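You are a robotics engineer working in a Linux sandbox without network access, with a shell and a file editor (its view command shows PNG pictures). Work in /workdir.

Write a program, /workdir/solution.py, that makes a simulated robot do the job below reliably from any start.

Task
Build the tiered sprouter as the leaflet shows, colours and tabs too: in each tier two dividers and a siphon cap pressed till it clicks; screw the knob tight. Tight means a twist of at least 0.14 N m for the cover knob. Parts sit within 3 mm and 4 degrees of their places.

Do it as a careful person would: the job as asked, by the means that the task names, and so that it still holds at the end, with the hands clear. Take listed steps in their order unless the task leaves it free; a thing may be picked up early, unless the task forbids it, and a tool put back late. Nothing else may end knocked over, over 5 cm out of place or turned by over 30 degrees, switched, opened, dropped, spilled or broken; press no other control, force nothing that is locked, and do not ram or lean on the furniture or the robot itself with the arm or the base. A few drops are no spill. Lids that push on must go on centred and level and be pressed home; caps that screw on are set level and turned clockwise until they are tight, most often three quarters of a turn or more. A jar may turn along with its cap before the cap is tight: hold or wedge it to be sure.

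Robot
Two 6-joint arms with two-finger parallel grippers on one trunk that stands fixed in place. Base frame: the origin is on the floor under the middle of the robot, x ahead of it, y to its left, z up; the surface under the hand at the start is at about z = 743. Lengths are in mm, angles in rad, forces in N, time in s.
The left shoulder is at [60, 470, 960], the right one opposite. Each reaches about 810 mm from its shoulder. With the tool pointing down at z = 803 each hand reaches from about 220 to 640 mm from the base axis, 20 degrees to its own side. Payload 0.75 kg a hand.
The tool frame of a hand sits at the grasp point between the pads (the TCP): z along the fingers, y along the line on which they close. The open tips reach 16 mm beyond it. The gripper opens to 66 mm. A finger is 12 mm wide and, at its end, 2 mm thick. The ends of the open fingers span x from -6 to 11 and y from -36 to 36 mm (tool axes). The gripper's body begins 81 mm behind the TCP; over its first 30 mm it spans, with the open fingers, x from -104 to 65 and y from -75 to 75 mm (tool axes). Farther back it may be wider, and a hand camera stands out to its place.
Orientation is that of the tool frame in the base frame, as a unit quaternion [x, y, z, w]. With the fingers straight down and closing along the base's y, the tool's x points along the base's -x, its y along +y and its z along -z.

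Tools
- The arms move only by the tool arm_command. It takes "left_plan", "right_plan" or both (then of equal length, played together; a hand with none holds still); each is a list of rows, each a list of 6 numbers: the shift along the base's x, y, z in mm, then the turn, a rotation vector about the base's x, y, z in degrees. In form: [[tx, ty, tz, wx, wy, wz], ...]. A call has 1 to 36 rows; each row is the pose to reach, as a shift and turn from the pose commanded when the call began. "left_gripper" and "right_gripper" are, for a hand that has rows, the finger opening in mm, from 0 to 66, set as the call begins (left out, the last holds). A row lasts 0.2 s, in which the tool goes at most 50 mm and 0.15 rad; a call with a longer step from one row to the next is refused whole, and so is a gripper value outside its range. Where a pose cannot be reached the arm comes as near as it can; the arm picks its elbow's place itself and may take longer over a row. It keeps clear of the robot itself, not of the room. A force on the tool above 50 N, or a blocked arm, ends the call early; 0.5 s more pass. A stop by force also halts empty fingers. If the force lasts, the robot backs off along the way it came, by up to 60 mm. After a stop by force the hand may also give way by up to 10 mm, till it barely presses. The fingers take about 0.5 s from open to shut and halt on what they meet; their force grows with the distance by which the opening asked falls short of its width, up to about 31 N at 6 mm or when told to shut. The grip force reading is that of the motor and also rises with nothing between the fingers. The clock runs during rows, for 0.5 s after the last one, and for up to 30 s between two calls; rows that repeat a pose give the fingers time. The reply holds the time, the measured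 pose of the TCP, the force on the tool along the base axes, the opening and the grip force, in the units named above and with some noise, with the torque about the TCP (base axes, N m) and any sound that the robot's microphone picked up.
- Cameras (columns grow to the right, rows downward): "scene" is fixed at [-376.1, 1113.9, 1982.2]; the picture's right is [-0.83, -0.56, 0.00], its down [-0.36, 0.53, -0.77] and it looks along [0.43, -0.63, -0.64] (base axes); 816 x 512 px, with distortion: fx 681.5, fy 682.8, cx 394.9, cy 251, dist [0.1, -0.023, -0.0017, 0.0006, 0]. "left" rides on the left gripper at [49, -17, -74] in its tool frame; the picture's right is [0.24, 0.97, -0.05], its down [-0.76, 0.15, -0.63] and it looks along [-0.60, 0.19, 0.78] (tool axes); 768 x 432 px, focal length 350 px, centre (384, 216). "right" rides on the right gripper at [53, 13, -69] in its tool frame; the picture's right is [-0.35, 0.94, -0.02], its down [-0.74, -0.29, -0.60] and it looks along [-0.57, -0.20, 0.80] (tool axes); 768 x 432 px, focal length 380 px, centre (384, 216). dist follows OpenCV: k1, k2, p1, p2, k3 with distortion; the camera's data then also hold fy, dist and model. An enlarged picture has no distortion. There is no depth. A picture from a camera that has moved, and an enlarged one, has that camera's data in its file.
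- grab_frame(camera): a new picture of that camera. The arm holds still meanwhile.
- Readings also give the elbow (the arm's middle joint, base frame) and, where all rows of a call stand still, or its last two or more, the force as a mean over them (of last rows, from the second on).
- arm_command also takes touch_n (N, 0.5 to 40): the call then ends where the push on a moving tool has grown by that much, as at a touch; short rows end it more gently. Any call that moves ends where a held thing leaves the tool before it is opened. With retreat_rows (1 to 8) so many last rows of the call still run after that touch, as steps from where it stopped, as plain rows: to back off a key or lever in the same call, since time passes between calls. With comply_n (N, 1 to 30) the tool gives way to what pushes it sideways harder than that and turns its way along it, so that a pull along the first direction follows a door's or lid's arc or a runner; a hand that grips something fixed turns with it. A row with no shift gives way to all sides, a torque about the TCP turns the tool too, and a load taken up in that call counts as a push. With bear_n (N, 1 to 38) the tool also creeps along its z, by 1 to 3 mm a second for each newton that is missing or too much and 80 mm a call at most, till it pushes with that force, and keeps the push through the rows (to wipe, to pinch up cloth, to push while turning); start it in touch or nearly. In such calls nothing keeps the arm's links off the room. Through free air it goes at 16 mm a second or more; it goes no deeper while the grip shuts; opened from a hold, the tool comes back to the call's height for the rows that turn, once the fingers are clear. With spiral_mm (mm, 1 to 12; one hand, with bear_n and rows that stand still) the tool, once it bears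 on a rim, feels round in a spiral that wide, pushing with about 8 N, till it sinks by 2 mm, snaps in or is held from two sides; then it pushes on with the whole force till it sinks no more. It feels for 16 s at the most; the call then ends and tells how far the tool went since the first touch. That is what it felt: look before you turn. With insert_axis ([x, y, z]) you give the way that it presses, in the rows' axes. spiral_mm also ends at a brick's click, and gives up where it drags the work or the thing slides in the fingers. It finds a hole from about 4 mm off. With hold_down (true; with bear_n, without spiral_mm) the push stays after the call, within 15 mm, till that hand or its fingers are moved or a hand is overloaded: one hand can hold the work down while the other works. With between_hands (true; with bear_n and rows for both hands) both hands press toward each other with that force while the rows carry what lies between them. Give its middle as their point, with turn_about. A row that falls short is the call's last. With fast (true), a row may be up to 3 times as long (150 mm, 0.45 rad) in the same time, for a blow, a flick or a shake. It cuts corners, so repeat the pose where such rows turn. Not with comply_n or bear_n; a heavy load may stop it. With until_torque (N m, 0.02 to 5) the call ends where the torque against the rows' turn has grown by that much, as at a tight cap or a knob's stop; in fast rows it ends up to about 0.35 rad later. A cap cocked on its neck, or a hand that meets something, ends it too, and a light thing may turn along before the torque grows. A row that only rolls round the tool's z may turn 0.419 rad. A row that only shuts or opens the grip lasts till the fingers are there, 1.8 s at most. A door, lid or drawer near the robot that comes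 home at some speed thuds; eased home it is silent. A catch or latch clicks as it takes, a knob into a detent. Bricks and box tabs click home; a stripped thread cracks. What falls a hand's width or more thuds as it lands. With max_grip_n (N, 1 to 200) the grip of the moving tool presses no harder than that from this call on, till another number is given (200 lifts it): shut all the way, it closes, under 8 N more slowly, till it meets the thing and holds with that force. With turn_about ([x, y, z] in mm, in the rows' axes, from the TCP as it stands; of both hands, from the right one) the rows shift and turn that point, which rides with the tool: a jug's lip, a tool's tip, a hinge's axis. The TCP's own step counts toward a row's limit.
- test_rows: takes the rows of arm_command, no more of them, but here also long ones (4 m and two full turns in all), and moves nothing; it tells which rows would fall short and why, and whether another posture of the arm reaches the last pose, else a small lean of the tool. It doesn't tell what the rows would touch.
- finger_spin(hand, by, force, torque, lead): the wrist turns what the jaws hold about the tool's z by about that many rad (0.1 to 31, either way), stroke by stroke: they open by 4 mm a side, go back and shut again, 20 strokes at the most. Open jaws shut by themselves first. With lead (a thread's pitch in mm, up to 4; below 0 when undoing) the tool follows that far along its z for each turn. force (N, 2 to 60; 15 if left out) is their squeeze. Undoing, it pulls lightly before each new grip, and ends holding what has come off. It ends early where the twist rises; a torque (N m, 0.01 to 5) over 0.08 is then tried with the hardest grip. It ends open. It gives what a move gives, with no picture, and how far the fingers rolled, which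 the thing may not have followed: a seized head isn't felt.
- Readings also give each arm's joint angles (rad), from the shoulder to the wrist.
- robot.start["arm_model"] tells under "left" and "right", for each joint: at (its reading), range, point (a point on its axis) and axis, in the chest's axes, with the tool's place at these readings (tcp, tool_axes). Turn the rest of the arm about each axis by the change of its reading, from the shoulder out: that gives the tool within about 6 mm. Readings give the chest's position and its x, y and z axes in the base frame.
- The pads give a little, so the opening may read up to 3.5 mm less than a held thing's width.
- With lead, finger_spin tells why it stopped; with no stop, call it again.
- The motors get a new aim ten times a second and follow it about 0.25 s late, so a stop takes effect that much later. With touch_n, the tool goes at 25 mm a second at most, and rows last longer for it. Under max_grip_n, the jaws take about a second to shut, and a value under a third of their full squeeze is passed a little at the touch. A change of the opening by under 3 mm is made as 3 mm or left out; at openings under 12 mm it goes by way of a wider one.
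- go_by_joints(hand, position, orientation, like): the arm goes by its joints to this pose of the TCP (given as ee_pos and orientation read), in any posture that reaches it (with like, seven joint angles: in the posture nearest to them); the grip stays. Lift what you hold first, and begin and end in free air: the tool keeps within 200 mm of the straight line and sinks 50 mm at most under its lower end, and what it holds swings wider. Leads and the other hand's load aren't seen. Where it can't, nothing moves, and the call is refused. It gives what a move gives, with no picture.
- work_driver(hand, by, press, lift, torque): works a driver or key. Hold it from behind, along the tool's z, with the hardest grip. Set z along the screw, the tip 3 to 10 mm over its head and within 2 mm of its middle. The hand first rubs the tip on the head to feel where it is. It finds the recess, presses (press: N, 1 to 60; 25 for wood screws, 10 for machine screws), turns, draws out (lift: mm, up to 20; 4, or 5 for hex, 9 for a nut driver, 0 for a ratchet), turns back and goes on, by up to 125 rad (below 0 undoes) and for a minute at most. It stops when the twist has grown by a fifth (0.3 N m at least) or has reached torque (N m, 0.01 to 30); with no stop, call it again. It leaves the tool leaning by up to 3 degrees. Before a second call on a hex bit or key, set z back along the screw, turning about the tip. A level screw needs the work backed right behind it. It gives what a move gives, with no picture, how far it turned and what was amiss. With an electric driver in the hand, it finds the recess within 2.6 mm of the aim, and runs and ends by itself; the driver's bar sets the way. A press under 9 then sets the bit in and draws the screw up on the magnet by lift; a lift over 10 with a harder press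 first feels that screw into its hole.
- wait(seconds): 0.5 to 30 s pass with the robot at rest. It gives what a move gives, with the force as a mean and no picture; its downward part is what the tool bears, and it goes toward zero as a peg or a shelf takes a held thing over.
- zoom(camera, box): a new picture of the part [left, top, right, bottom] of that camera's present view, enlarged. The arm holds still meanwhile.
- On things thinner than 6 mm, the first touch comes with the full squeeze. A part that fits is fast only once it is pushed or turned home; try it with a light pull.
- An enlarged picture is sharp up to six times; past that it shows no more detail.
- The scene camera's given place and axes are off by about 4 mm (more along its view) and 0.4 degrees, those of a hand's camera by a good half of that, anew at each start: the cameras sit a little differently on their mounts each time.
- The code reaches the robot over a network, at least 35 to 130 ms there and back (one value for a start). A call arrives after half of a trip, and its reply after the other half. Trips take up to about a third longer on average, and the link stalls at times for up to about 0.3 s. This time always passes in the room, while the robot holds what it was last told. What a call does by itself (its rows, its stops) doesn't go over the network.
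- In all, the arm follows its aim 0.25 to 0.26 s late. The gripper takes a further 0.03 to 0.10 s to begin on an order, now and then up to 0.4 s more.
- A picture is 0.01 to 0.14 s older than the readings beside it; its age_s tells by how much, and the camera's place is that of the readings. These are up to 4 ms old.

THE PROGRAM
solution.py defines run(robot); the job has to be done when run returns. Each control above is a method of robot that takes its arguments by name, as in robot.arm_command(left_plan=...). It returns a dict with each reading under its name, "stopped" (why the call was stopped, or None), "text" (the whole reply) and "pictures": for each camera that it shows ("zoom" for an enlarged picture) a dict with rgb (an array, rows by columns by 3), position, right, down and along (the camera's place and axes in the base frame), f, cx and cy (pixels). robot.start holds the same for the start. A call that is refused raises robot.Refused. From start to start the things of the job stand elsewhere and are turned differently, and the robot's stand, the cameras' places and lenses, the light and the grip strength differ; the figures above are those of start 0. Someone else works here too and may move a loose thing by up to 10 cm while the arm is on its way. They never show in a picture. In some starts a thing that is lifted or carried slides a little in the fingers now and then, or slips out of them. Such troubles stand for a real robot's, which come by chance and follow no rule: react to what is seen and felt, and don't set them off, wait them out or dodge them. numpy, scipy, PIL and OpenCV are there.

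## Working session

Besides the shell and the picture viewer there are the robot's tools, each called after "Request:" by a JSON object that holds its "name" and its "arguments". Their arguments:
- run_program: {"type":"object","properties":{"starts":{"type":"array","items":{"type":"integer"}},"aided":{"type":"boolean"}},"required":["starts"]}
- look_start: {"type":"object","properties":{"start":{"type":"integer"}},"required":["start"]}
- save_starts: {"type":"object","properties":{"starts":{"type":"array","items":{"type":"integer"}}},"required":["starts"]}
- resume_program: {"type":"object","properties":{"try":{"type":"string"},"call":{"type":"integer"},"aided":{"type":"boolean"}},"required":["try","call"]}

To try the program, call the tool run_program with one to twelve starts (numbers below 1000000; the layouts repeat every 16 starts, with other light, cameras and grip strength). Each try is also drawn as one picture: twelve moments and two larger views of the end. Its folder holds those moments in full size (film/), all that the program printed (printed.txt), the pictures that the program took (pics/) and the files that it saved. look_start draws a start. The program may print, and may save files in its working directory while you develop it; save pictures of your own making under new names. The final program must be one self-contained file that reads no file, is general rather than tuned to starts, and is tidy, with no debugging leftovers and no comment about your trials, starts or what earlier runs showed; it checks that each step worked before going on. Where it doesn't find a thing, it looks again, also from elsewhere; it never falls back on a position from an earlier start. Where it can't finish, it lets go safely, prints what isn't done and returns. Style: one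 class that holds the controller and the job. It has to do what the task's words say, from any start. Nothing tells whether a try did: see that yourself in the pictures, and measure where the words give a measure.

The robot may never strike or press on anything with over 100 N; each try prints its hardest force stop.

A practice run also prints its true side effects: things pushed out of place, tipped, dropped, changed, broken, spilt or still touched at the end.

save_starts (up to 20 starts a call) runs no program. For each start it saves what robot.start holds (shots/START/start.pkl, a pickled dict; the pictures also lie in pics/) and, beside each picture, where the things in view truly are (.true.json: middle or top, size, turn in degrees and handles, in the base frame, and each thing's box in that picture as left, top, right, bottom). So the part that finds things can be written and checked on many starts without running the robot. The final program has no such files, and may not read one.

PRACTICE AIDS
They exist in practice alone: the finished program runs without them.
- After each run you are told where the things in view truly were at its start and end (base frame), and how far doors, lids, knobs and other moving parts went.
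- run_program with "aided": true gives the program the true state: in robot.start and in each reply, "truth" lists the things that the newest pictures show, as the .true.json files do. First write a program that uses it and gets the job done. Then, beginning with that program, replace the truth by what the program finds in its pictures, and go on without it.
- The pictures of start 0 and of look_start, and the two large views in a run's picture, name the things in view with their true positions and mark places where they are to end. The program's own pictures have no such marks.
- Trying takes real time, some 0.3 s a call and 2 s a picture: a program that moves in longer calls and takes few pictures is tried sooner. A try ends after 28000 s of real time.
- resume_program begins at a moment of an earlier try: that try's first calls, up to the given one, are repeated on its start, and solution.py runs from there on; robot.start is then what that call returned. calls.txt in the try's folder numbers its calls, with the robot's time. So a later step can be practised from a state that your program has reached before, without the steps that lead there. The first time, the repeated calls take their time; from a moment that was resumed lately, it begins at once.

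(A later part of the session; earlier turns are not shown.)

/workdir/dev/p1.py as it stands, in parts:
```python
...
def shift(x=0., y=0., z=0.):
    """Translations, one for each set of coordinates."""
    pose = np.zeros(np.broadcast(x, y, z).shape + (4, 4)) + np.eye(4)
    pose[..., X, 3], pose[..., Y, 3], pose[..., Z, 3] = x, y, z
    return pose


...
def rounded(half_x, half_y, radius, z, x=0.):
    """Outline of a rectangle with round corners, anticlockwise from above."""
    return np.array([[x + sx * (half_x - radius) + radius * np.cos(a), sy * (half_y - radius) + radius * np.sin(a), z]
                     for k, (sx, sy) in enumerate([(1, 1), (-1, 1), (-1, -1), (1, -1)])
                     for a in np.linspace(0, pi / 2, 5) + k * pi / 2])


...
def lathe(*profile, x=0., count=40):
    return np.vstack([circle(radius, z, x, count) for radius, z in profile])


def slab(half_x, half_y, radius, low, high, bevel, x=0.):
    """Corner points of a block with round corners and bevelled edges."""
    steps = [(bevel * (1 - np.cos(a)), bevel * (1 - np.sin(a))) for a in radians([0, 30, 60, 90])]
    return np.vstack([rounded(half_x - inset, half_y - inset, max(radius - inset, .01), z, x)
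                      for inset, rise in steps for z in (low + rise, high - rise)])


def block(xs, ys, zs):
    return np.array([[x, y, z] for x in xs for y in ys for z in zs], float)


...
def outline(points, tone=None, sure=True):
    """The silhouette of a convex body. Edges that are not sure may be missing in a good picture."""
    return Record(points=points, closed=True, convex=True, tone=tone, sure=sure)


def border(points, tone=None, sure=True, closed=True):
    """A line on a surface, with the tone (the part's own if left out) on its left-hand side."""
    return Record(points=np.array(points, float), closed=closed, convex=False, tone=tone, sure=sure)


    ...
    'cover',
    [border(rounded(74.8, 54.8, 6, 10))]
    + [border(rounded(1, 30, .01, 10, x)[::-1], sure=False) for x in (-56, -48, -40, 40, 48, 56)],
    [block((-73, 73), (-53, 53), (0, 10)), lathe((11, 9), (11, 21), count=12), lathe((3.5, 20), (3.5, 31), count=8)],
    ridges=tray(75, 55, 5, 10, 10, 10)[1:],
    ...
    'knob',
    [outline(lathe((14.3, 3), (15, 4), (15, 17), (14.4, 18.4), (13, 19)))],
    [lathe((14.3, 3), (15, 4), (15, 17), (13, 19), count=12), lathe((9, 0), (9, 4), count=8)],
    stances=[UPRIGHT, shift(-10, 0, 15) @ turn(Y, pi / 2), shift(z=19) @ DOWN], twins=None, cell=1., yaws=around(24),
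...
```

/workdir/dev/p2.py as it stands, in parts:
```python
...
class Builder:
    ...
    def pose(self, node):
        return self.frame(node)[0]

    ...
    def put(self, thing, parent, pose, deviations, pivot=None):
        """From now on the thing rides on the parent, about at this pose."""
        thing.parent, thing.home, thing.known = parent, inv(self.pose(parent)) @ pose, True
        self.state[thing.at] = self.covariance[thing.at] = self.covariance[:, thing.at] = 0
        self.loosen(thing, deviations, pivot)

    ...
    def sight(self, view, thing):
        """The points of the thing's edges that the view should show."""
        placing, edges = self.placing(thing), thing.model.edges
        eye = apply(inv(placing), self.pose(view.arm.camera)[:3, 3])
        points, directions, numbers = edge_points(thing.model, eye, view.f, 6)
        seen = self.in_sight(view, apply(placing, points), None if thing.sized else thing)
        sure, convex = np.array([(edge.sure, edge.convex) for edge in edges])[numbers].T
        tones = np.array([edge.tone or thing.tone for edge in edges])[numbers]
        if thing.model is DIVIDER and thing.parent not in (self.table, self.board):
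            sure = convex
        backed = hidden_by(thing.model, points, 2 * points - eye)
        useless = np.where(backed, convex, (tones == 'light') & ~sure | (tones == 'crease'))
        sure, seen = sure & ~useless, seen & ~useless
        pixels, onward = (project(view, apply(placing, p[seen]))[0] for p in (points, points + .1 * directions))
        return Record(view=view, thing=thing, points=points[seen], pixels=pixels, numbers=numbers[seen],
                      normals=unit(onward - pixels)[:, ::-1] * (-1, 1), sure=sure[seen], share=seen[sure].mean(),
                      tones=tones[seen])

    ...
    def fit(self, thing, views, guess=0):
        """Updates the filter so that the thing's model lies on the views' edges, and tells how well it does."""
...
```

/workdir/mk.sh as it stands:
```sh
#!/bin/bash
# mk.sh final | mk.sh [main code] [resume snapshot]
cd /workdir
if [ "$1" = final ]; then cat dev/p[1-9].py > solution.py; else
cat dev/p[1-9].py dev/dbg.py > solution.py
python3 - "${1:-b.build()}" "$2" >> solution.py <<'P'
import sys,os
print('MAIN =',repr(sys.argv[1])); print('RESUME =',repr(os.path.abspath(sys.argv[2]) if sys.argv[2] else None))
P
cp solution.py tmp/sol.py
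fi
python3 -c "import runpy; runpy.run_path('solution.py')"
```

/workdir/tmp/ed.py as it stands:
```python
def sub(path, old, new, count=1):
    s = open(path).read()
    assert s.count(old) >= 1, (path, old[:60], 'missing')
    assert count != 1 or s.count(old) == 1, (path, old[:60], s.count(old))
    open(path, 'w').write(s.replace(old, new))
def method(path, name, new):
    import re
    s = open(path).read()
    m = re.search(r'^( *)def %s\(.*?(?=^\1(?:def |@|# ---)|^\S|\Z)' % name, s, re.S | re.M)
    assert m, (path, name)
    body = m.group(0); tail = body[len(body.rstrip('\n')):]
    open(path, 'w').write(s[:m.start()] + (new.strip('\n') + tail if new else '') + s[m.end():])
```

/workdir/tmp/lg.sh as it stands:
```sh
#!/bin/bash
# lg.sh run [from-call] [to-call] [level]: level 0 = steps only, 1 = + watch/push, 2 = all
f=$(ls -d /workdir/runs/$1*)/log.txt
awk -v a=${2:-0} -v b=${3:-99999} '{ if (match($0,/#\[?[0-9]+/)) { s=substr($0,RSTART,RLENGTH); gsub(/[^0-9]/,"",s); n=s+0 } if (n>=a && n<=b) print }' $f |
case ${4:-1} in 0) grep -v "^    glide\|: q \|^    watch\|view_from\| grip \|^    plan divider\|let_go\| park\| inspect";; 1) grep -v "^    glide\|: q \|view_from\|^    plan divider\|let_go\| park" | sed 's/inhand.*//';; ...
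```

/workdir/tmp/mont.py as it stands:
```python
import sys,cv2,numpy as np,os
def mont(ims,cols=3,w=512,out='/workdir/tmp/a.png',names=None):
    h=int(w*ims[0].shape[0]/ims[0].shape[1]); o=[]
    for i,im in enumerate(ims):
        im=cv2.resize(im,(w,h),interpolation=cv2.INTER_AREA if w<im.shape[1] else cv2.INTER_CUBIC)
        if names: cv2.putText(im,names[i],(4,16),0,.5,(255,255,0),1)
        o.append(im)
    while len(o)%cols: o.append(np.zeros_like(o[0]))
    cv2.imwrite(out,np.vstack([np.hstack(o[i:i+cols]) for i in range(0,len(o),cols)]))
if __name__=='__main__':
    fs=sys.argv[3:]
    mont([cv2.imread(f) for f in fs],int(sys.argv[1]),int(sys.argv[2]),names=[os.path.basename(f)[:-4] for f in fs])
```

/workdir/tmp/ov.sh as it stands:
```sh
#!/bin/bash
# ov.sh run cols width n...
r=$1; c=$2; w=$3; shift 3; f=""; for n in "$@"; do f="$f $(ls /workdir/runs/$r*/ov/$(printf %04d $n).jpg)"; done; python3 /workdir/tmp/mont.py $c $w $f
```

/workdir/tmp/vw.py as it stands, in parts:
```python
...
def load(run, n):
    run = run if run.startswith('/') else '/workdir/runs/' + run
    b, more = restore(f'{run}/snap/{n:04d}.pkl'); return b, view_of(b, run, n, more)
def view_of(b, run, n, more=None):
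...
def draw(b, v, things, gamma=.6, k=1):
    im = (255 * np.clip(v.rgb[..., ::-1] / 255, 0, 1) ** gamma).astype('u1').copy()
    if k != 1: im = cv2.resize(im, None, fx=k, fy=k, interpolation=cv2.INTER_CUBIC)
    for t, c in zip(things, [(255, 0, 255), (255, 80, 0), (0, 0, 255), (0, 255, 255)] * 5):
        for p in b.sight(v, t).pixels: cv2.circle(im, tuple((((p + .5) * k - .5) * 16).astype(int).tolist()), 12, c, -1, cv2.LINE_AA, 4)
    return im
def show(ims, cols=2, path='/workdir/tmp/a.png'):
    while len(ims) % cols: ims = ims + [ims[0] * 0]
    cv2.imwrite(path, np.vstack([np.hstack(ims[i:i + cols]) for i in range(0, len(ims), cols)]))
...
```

```bash
cd /workdir && W=140 tmp/lg.sh 028 726 806 2 | grep -v line_up | sed 's/inhand/ih/' | awk 'NR<42 || NR>78'; cd tmp; python3 - <<'E'
from vw import *
show([draw(*load('028_start0',n),[]) for n in (807,809,811,813)])
E
```

```text
    #726 grip (0,) w 20.8 N 31.3 F [-0.5 -0.3  4.2]
    glide x1 off [-0.8  0.4 -1.5] [-0.2 -0.2  0. ] F [ 3.6 -2.4 -4.4] w 20.8
#727 t=1002 seat .
  #[728] r orange tier: q 0.96 sc 0.88 sh 0.65 su 1 at [341.  40. 869.] err [ 1.7 -0.8  0.8] yaw -0.0 tilt 0.2/0
  #[730, 731] rl cover: q 0.87 sc 0.89 sh 0.87 su 25 at [346.  34. 926.] err [-1.1 -4.9  1.1] yaw 0.4 tilt 1.7/1
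  #[730, 731] rl orange tier: q 0.93 sc 0.61 sh 0.18 su 1 at [341.  41. 869.] err [2.  0.1 0.5] yaw 0.1 tilt 0.3/0
    watch True off [ 1.   3.5 28.1] [-1.8  0.3  0.3] ih [ 0.2 -0.4 -0.3 -1.5 -0.7 -0.4]
#731 t=1006 thread . 6
    glide x2 off [ 0.4 -0.8 -0. ] [-0.4  0.2  0.1] F [ 2.2 -2.9  1.9] w 20.8
  #[734, 735] rl cover: q 0.90 sc 0.90 sh 0.86 su 2 at [349.  36. 910.] err [-1.3 -5.   1. ] yaw 0.2 tilt 0.5/3
  #[734, 735] rl orange tier: q 0.91 sc 0.60 sh 0.14 su 0 at [341.  41. 868.] err [2.  0.2 0.5] yaw 0.2 tilt 0.3/0
    watch True off [-0.5  1.1 12.1] [ 0.3 -0.1  0. ] ih [ 0.2 -0.4 -0.4 -1.4 -0.7 -0.5]
    glide x1 off [0.7 0.8 0.5] [ 0.2  0.  -0. ] F [ 2.2 -3.8 -0.3] w 20.8
    glide x1 off [-0.1  0.  -0.1] [-0.1  0.4 -0. ] F [-0.4 -0.3  1.7] w 20.8
    glide x1 off [ 0.3 -0.4  4.4] [-0.4  0.1  0. ] F [ 4.3 -6.7 16.4] w 21.1
    glide x1 off [ 0.  -0.6  1.7] [-0.1  0.3 -0.1] F [-6.8  8.  -2.5] w 21.1
  #[740, 741] rl cover: q 0.89 sc 0.90 sh 0.86 su 43 at [349.  37. 912.] err [-1.2 -4.4  1. ] yaw 0.1 tilt 2.5/1
  searched  #[740, 741] rl cover: q 0.91 sc 0.91 sh 0.85 su 3 at [349.  37. 912.] err [-1.1 -4.3  0.9] yaw 0.3 tilt 2.7/1
  #[740, 741] rl orange tier: q 0.91 sc 0.61 sh 0.15 su 0 at [341.  41. 868.] err [2.  0.1 0.5] yaw 0.2 tilt 0.3/0
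    watch True off [-0.  -0.6 14.1] [-3.  -0.5  0.1] ih [ 0.2  0.9 -0.7 -3.1  0.3 -0.3]
    glide x2 off [1.  0.3 0.4] [ 0.1 -0.  -0. ] F [  7.6 -10.8  -0.4] w 21.1
  #[744, 745] rl cover: q 0.91 sc 0.90 sh 0.87 su 2 at [350.  37. 910.] err [-0.5 -4.2  1. ] yaw 0.3 tilt 0.2/2
  #[744, 745] rl orange tier: q 0.93 sc 0.61 sh 0.15 su 0 at [341.  41. 868.] err [2.  0.1 0.4] yaw 0.2 tilt 0.3/0
    watch True off [-0.7 -0.2 12.1] [-0.3 -0.   0.1] ih [ 0.2  0.9 -0.7 -3.1  0.3 -0.4]
    glide x1 off [-0.1  1.4 -2.9] [0.3 0.2 0.3] F [ 5.2 -7.6  1. ] w 21.1
    glide x1 off [0.9 0.2 0.5] [-0.1 -0.1  0.1] F [ 5.1 -5.7  0.8] w 21.1
    glide x1 off [0.5 0.1 0.7] [-0.3  0.1 -0.3] F [ 2.1 -1.4 -1.3] w 21.1
    glide x1 off [0.4 0.3 0.8] [-0.3  0.1 -0.3] F [-4.1  5.3  2.5] w 21.1
    glide x1 off [0.4 0.2 0.8] [-0.3  0.1 -0.3] F [-3.5  5.9  2.6] w 21.1
    glide x1 off [ 1.1 -0.6  7.6] [-0.5 -0.   0.3] F [ 3.4 -2.5 17. ] w 21.1
    glide x1 off [-0.7 -0.1 -0.9] [-0.3  0.6  0.2] F [-4.5  6.6 -2.7] w 21.1
  #[753, 754] rl cover: q 0.89 sc 0.90 sh 0.87 su 3 at [347.  37. 909.] err [-1.6 -4.4  0.7] yaw 0.2 tilt 0.9/3
  #[753, 754] rl orange tier: q 0.91 sc 0.59 sh 0.14 su 0 at [341.  41. 868.] err [1.8 0.1 0.4] yaw 0.2 tilt 0.3/0
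    watch True off [ 1.   1.1 10.9] [ 0.4 -0.8 -0. ] ih [ 0.3  0.9 -0.7 -3.2  0.7 -0.2]
    glide x1 off [-0.2 -0.2  1.7] [-0.3  0.3 -0.1] F [  7.  -10.1  -0.7] w 21.1
    glide x1 off [ 0.2 -0.2  0.3] [-0.3  0.3  0.2] F [ 1.2 -1.5  2.6] w 21.1
    glide x1 off [ 0.9 -0.4  7.5] [-0.6 -0.   0.3] F [ 0.3 -0.4 16.8] w 21.1
    glide x1 off [-0.4 -0.1 -0.2] [-0.5  0.6  0.1] F [-5.5  6.6 -2.4] w 21.1
  #[759, 760] rl cover: q 0.91 sc 0.90 sh 0.88 su 1 at [347.  36. 910.] err [-1.5 -4.   0.7] yaw 0.2 tilt 1.0/3
  #[759, 760] rl orange tier: q 0.93 sc 0.58 sh 0.14 su 0 at [341.  41. 868.] err [1.8 0.1 0.4] yaw 0.3 tilt 0.3/0
    watch True off [ 0.7  1.5 12. ] [ 0.5 -0.7 -0. ] ih [ 0.4  0.9 -0.7 -3.2  1.2 -0.1]
    glide x1 off [-0.  -0.2 -0.1] [-0.2  0.6  0.2] F [-0.6 -0.6  1.1] w 21.4
    glide x1 off [ 0.2 -1.1  2.1] [-0.3  0.4  0.1] F [ 2.7 -5.8 14.6] w 21.4
  #[796, 797] rl cover: q 0.90 sc 0.90 sh 0.86 su 1 at [347.  35. 901.] err [-0.8 -3.9  0.8] yaw 0.4 tilt 1.1/3
  #[796, 797] rl orange tier: q 0.29 sc 0.24 sh 0.16 su 4 at [342.  42. 868.] err [1.7 0.3 0.3] yaw 0.2 tilt 0.4/0
  #[796, 797] rl orange tier: q 0.28 sc 0.24 sh 0.17 su 0 at [342.  42. 868.] err [1.8 0.5 0.3] yaw 0.1 tilt 0.4/0
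    watch True off [0.7 2.4 3.1] [ 0.8 -0.2  0.1] ih [ 0.9  1.3 -0.3 -4.1  3.3  0.3]
    push 2: moved [-1.4 -1.6  2.9] z 912.1 F [-0.3 -2.6  7.5] w 21.4 {'stopped': None}
    glide x1 off [-1.4 -1.5  3. ] [-0.6  0.4  0.1] F [-0.3 -2.6  7.5] w 21.4
    push 6: moved [-0.6 -0.2  2.5] z 911.5 F [-2.2  0.5  9.4] w 21.4 {'stopped': None}
    glide x1 off [-0.5 -0.3  2.4] [-0.  -0.1  0.1] F [-2.2  0.5  9.4] w 21.4
#799 t=1078 let_go . orange tier [348.0, 36.0, 885.0] [1.0, 1.0, 1.5, 0.02, 0.02, 0.01]
    #801 grip ((41.90079885197625),) w 42.2 N 0.2 F [0.4 0.2 0.2]
    glide x1 off [ 0.4  2.  -0.8] [0.  0.1 0.1] F [-1.6  1.3 -3.9] w 42.2
    #803 grip (66.0,) w 66.0 N 0.0 F [-0.1  0.4  0. ]
  #[804, 805] rl cover: q 0.96 sc 0.96 sh 0.94 su 4 at [348.  37. 898.] err [ 0.4 -2.1  1.1] yaw -0.0 tilt 1.0/0
  #[804, 805] rl orange tier: q 0.17 sc 0.13 sh 0.32 su 3 at [342.  43. 868.] err [1.4 0.2 0.3] yaw -0.3 tilt 0.4/0
  #[804, 805] rl orange tier: q 0.15 sc 0.13 sh 0.33 su 1 at [343.  43. 868.] err [1.5 0.4 0.3] yaw -0.2 tilt 0.4/0
    watch True off [0.4 0.1 0.4] [-1.4 -0.3  0.1] ih [ 0.1 -0.4 -1.9 -1.3 -0.3 -0. ]
#805 t=1085 view_from left [348.36, 36.92, 906.14] 150 25 -0.98
```

View /workdir/tmp/a.png

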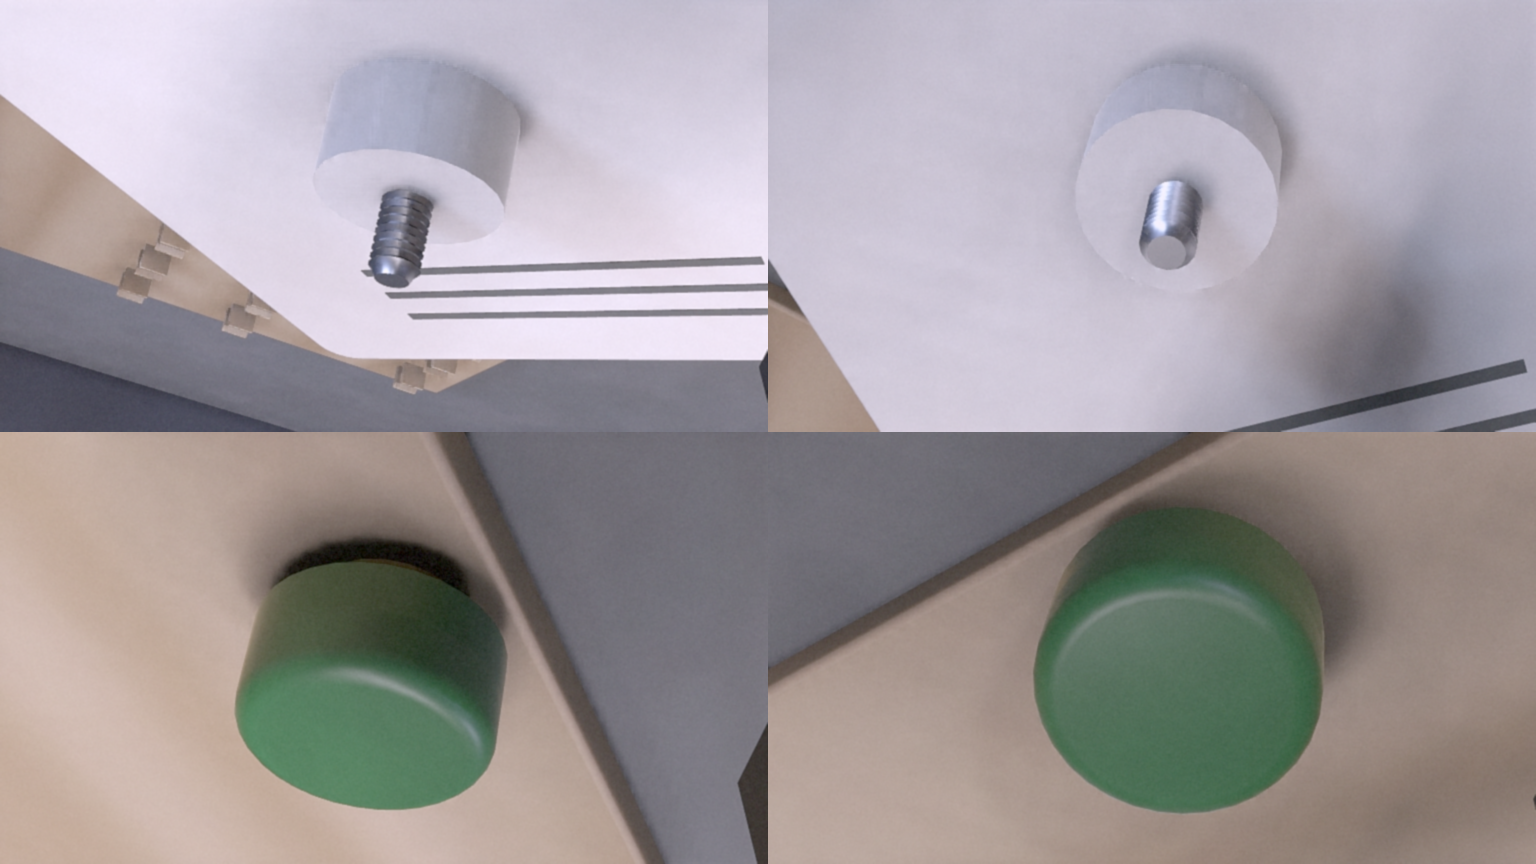

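```bash
cd /workdir && W=140 tmp/lg.sh 028 718 726 2; tmp/ov.sh 028 2 768 724 728 734 735 804 805
```

```text
#718 t=986 add ['cover'] orange tier [0.0, 0.0, 34.0]
    plan cover: left cost 1.8 tilts 0 0 w 21.9 goal [348.  35. 883.] lean 0 yaw 151 cpu 0.0
#718 t=986 park left
#719 t=990 view_from right [348.34, 35.41, 878.83] 310 40 1.05
#720 t=991 pick .
  #[722] l cover: q 0.99 sc 1.00 sh 0.47 su 2 at [361. 252. 769.] err [ 0.7 -1.1  1.8] yaw 0.1 tilt 0.1/0
    glide x1 off [ 0.7 -0.2  0.2] [ 0.  -0.5  0.6] F [ 1.9 -0.9  2.4] w 41.9
  #[724] l cover: q 0.99 sc 0.99 sh 0.32 su 0 at [361. 252. 769.] err [ 0.9 -0.7  1.8] yaw 0.3 tilt 0.1/0
    glide x1 off [-0.1 -0.4 -0.6] [ 0.5  0.1 -0.3] F [ 0.2 -0.1  3.1] w 41.9
    #726 grip (0,) w 20.8 N 31.3 F [-0.5 -0.3  4.2]
    glide x1 off [-0.8  0.4 -1.5] [-0.2 -0.2  0. ] F [ 3.6 -2.4 -4.4] w 20.8
```

View /workdir/tmp/a.png

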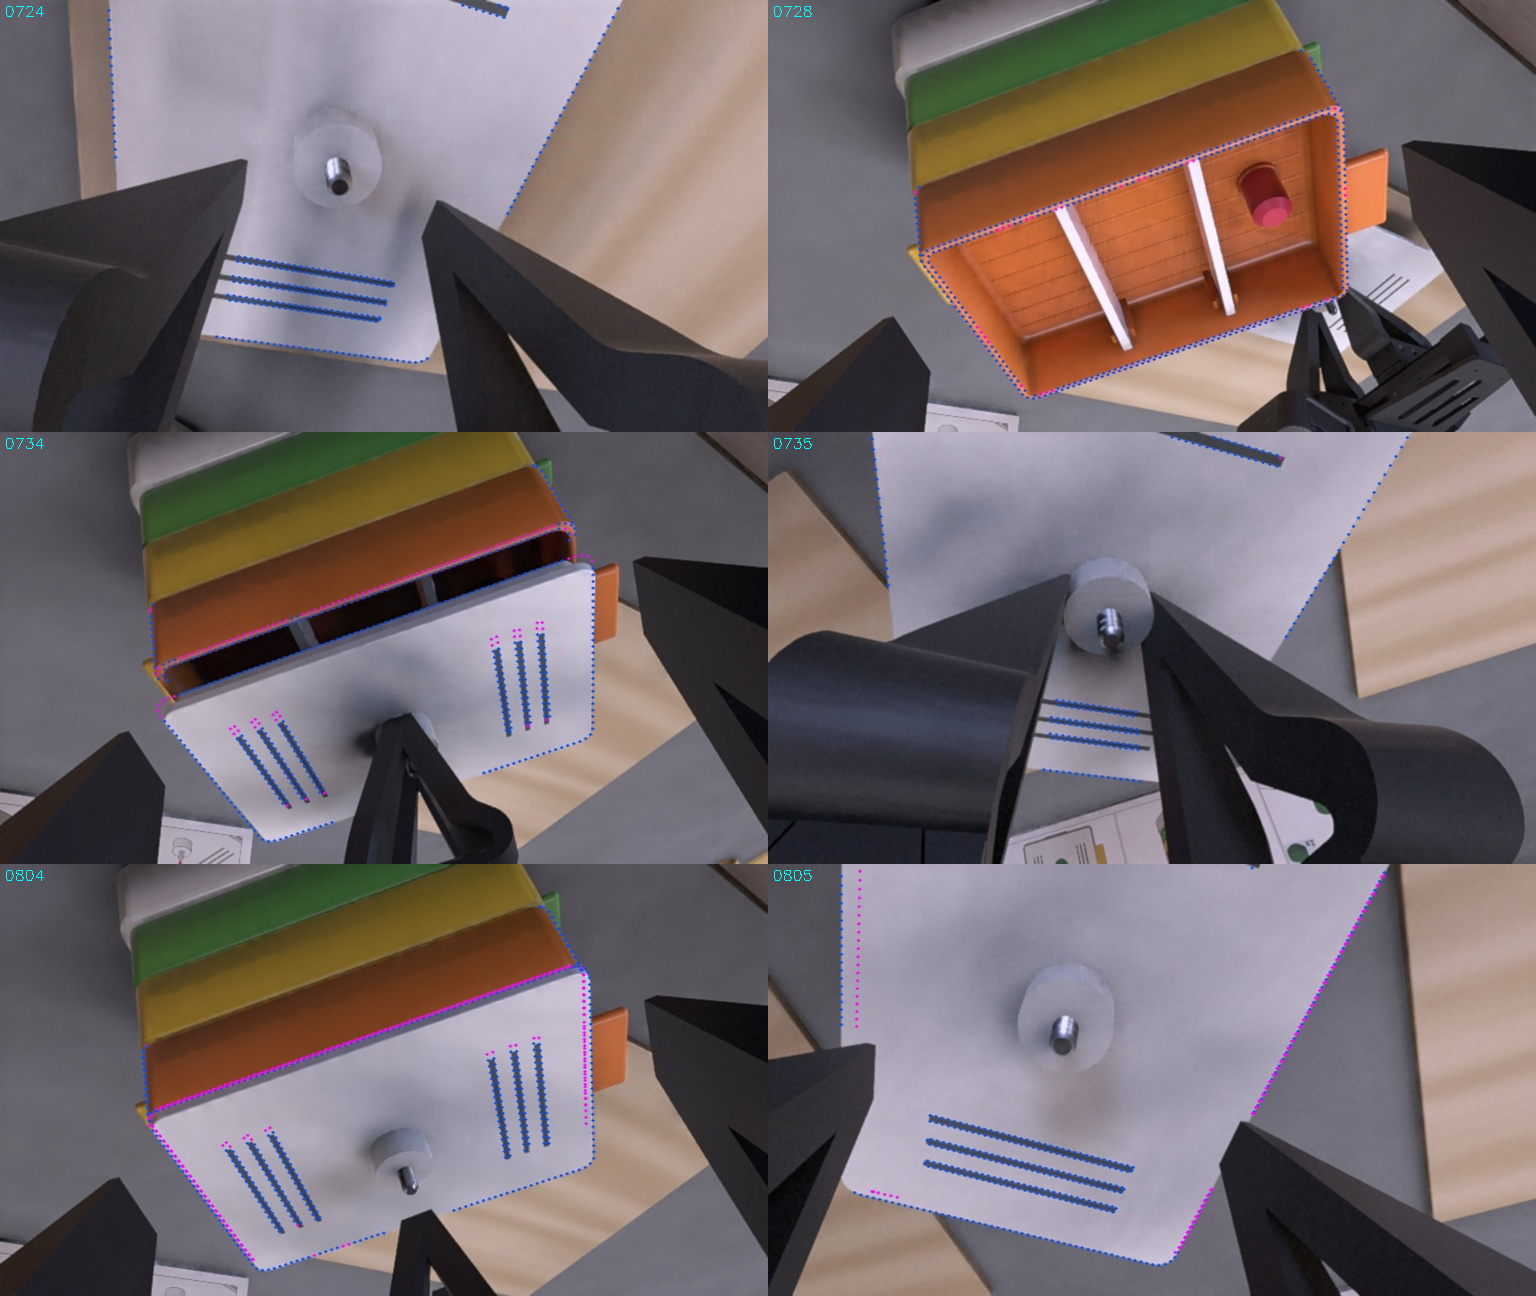

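```bash
cd /workdir && cat > tmp/e.py <<'E'
import sys; sys.path.insert(0,'/workdir/tmp')
from ed import *
p='dev/p1.py'
sub(p,"    [border(rounded(74.8, 54.8, 6, 10))]\n","    [outline(slab(75, 55, 6, 6, 10, .3)), border(rounded(74.9, 54.9, 6, 10), 'light')]\n")
sub(p,"    [block((-73, 73), (-53, 53), (0, 10)), lathe((11, 9), (11, 21), count=12), lathe((3.5, 20), (3.5, 31), count=8)],",
"""    [np.vstack([rounded(75, 55, 6, z) for z in (6, 10)]), block((-70, 70), (-50, 50), (0, 8)),
     lathe((11, 9), (11, 21), count=12), lathe((3.2, 20), (3.2, 31), count=8)],""")
sub(p,"""    [outline(lathe((14.3, 3), (15, 4), (15, 17), (14.4, 18.4), (13, 19)))],
    [lathe((14.3, 3), (15, 4), (15, 17), (13, 19), count=12)""","""    [outline(lathe((15, 3), (15, 16), (14.6, 17.5), (13.5, 18.6), (12, 19)))],
    [lathe((15, 3), (15, 17), (13, 19), count=12)""")
sub('dev/p2.py',"(tones == 'light') & ~sure | (tones == 'crease')","np.isin(tones, ('light', 'crease'))")
E
python3 tmp/e.py; ./mk.sh; cd tmp; cat > t2.py <<'E'
from vw import *
run='028_start0'; ims=[]
for pair in [(730,731),(804,805)]:
    b,v=load(run,pair[1]); w=view_of(b,run,pair[0]); t=b.cover
    b.fit(t,[w,v]); ims.append(draw(b,w,[t,b.tiers[2]]))
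for n in (811,813):
    b,v=load(run,n); t=b.knob; b.put(t,b.board,shift(*b.pose(t)[:3,3]),(5,5,5,.001,.001,.001)); b.fit(t,[v]); b.fit(t,[v]); ims.append(draw(b,v,[t]))
show(ims)
E
python3 t2.py; python3 mc.py cover 028_start0 014_start113 014_start115
```

```text
  #[730, 731] rl cover: q 0.94 sc 0.98 sh 0.87 su 1 at [348.  37. 926.] err [ 0.8 -1.5  1.2] yaw 0.2 tilt 0.6/1
  #[804, 805] rl cover: q 0.93 sc 0.97 sh 0.95 su 16 at [349.  39. 898.] err [ 1.4 -0.   1.3] yaw -0.2 tilt 0.3/0
  #[811] l knob: q 0.19 sc 0.31 sh 0.62 su 1 at [289. 352. 779.] err [ 0.8 -0.3 17.6] tilt 0.0/0
  #[811] l knob: q 0.19 sc 0.30 sh 0.62 su 0 at [289. 352. 778.] err [ 0.8 -0.2 17.3] tilt 0.0/0
  #[813] l knob: q 0.24 sc 0.29 sh 0.79 su 1 at [288. 351. 776.] err [ 0.  -1.3 14.5] tilt 0.0/0
  #[813] l knob: q 0.24 sc 0.28 sh 0.79 su 0 at [288. 351. 775.] err [ 0.1 -1.4 14.4] tilt 0.0/0
15 views [0.86 0.9  0.19]
per edge: top out, top z, bottom out, bottom z | sd
[[-0.   -0.    0.    0.    0.01  0.01  1.    1.  ]
 [ 0.25 -0.97  0.    0.    0.46  0.44  1.    1.  ]
 [ 0.01  0.47  0.    0.    0.05  0.13  1.    1.  ]
 [ 0.01  0.46  0.    0.    0.04  0.15  1.    1.  ]
 [ 0.    0.42  0.    0.    0.04  0.17  1.    1.  ]
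 [-0.    0.11  0.    0.    0.05  0.24  1.    1.  ]
 [-0.    0.11  0.    0.    0.05  0.21  1.    1.  ]
 [ 0.    0.15  0.    0.    0.05  0.19  1.    1.  ]]
```

View /workdir/tmp/a.png

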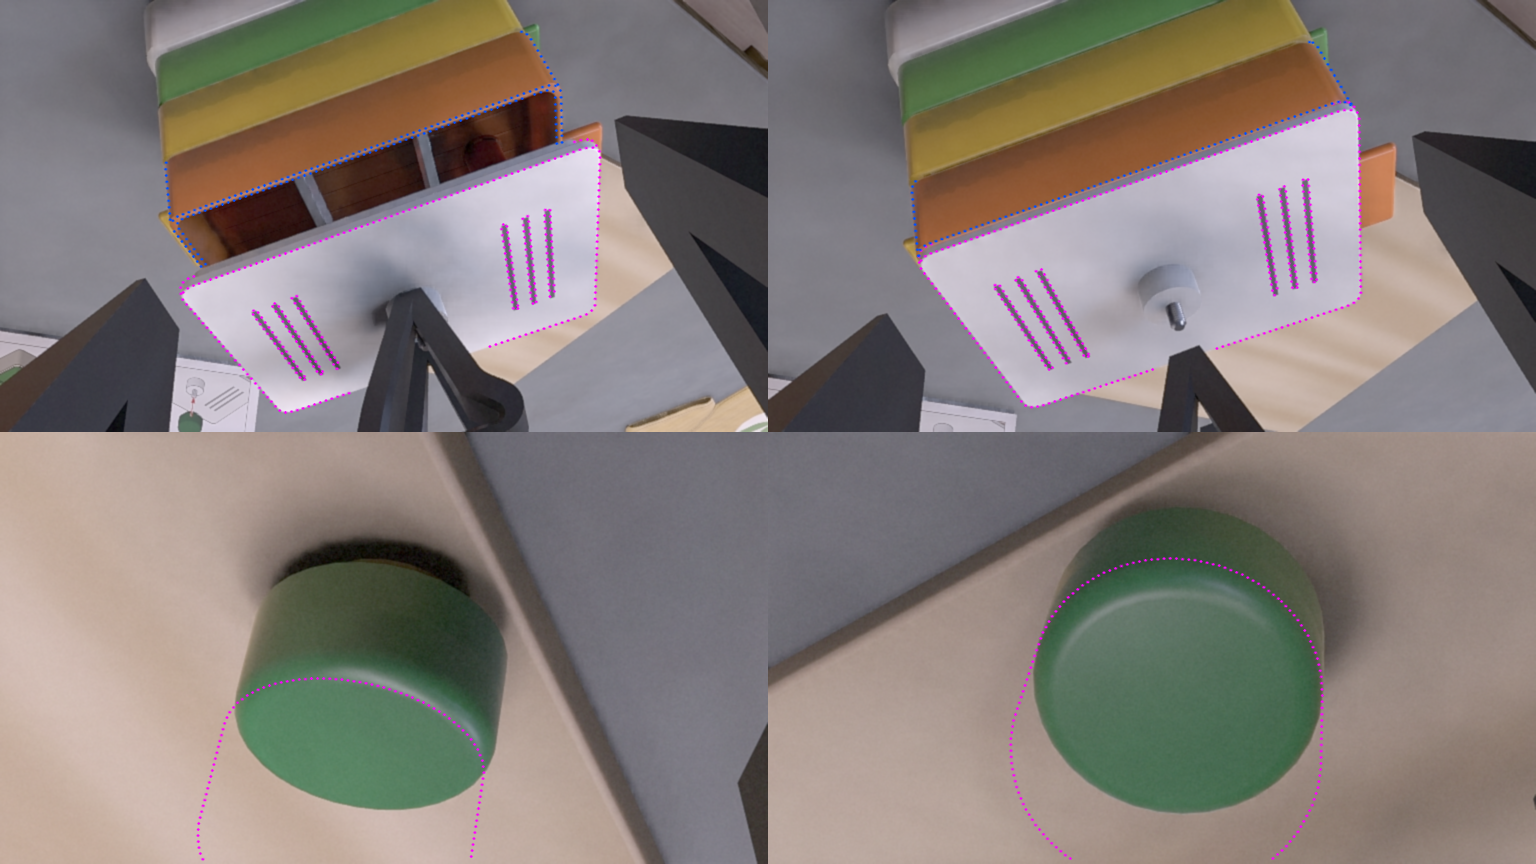

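```bash
cd /workdir && cat > tmp/e.py <<'E'
import sys; sys.path.insert(0,'/workdir/tmp')
from ed import *
p='dev/p1.py'
sub(p,"border(rounded(74.9, 54.9, 6, 10), 'light')]\n","border(rounded(74.9, 54.9, 6, 10), 'light'),\n     border(rounded(75, 55, 6, 6), 'crease', False), outline(slab(71.3, 51.3, 4, 0, 7, .5), sure=False)]\n")
E
python3 tmp/e.py; ./mk.sh; cd tmp; sed -i 's/shift(\*b.pose(t)\[:3,3\])/shift(*b.middle(t)-(0,0,9.5))/' t2.py; python3 t2.py; python3 mc.py cover 028_start0 014_start113 014_start115 | head -6
```

```text
  #[730, 731] rl cover: q 0.94 sc 0.91 sh 0.87 su 1 at [348.  38. 926.] err [ 1.  -1.3  1.2] yaw 0.3 tilt 0.7/1
  #[804, 805] rl cover: q 0.93 sc 0.97 sh 0.95 su 16 at [349.  39. 898.] err [ 1.5 -0.   1.3] yaw -0.2 tilt 0.2/0
  #[811] l knob: q 0.47 sc 0.65 sh 1.00 su 2 at [290. 353. 759.] err [ 1.5  1.1 -1.6] tilt 0.0/0
  #[811] l knob: q 0.48 sc 0.66 sh 1.00 su 1 at [290. 353. 760.] err [ 1.6  1.1 -1.4] tilt 0.0/0
  #[813] l knob: q 0.72 sc 0.80 sh 1.00 su 0 at [289. 350. 760.] err [ 0.7 -1.9 -1. ] tilt 0.0/0
  #[813] l knob: q 0.72 sc 0.80 sh 1.00 su 0 at [289. 350. 760.] err [ 0.8 -1.9 -1. ] tilt 0.0/0
15 views [0.9  0.87 0.2 ]
per edge: top out, top z, bottom out, bottom z | sd
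[[-0.   -0.    0.    0.    0.01  0.01  1.    1.  ]
 [-0.12 -0.93  0.    0.    0.33  0.42  1.    1.  ]
 [ 0.58  0.46  0.    0.    0.72  0.66  1.    1.  ]
 [-0.03 -0.25  0.    0.    0.34  0.44  1.    1.  ]
```

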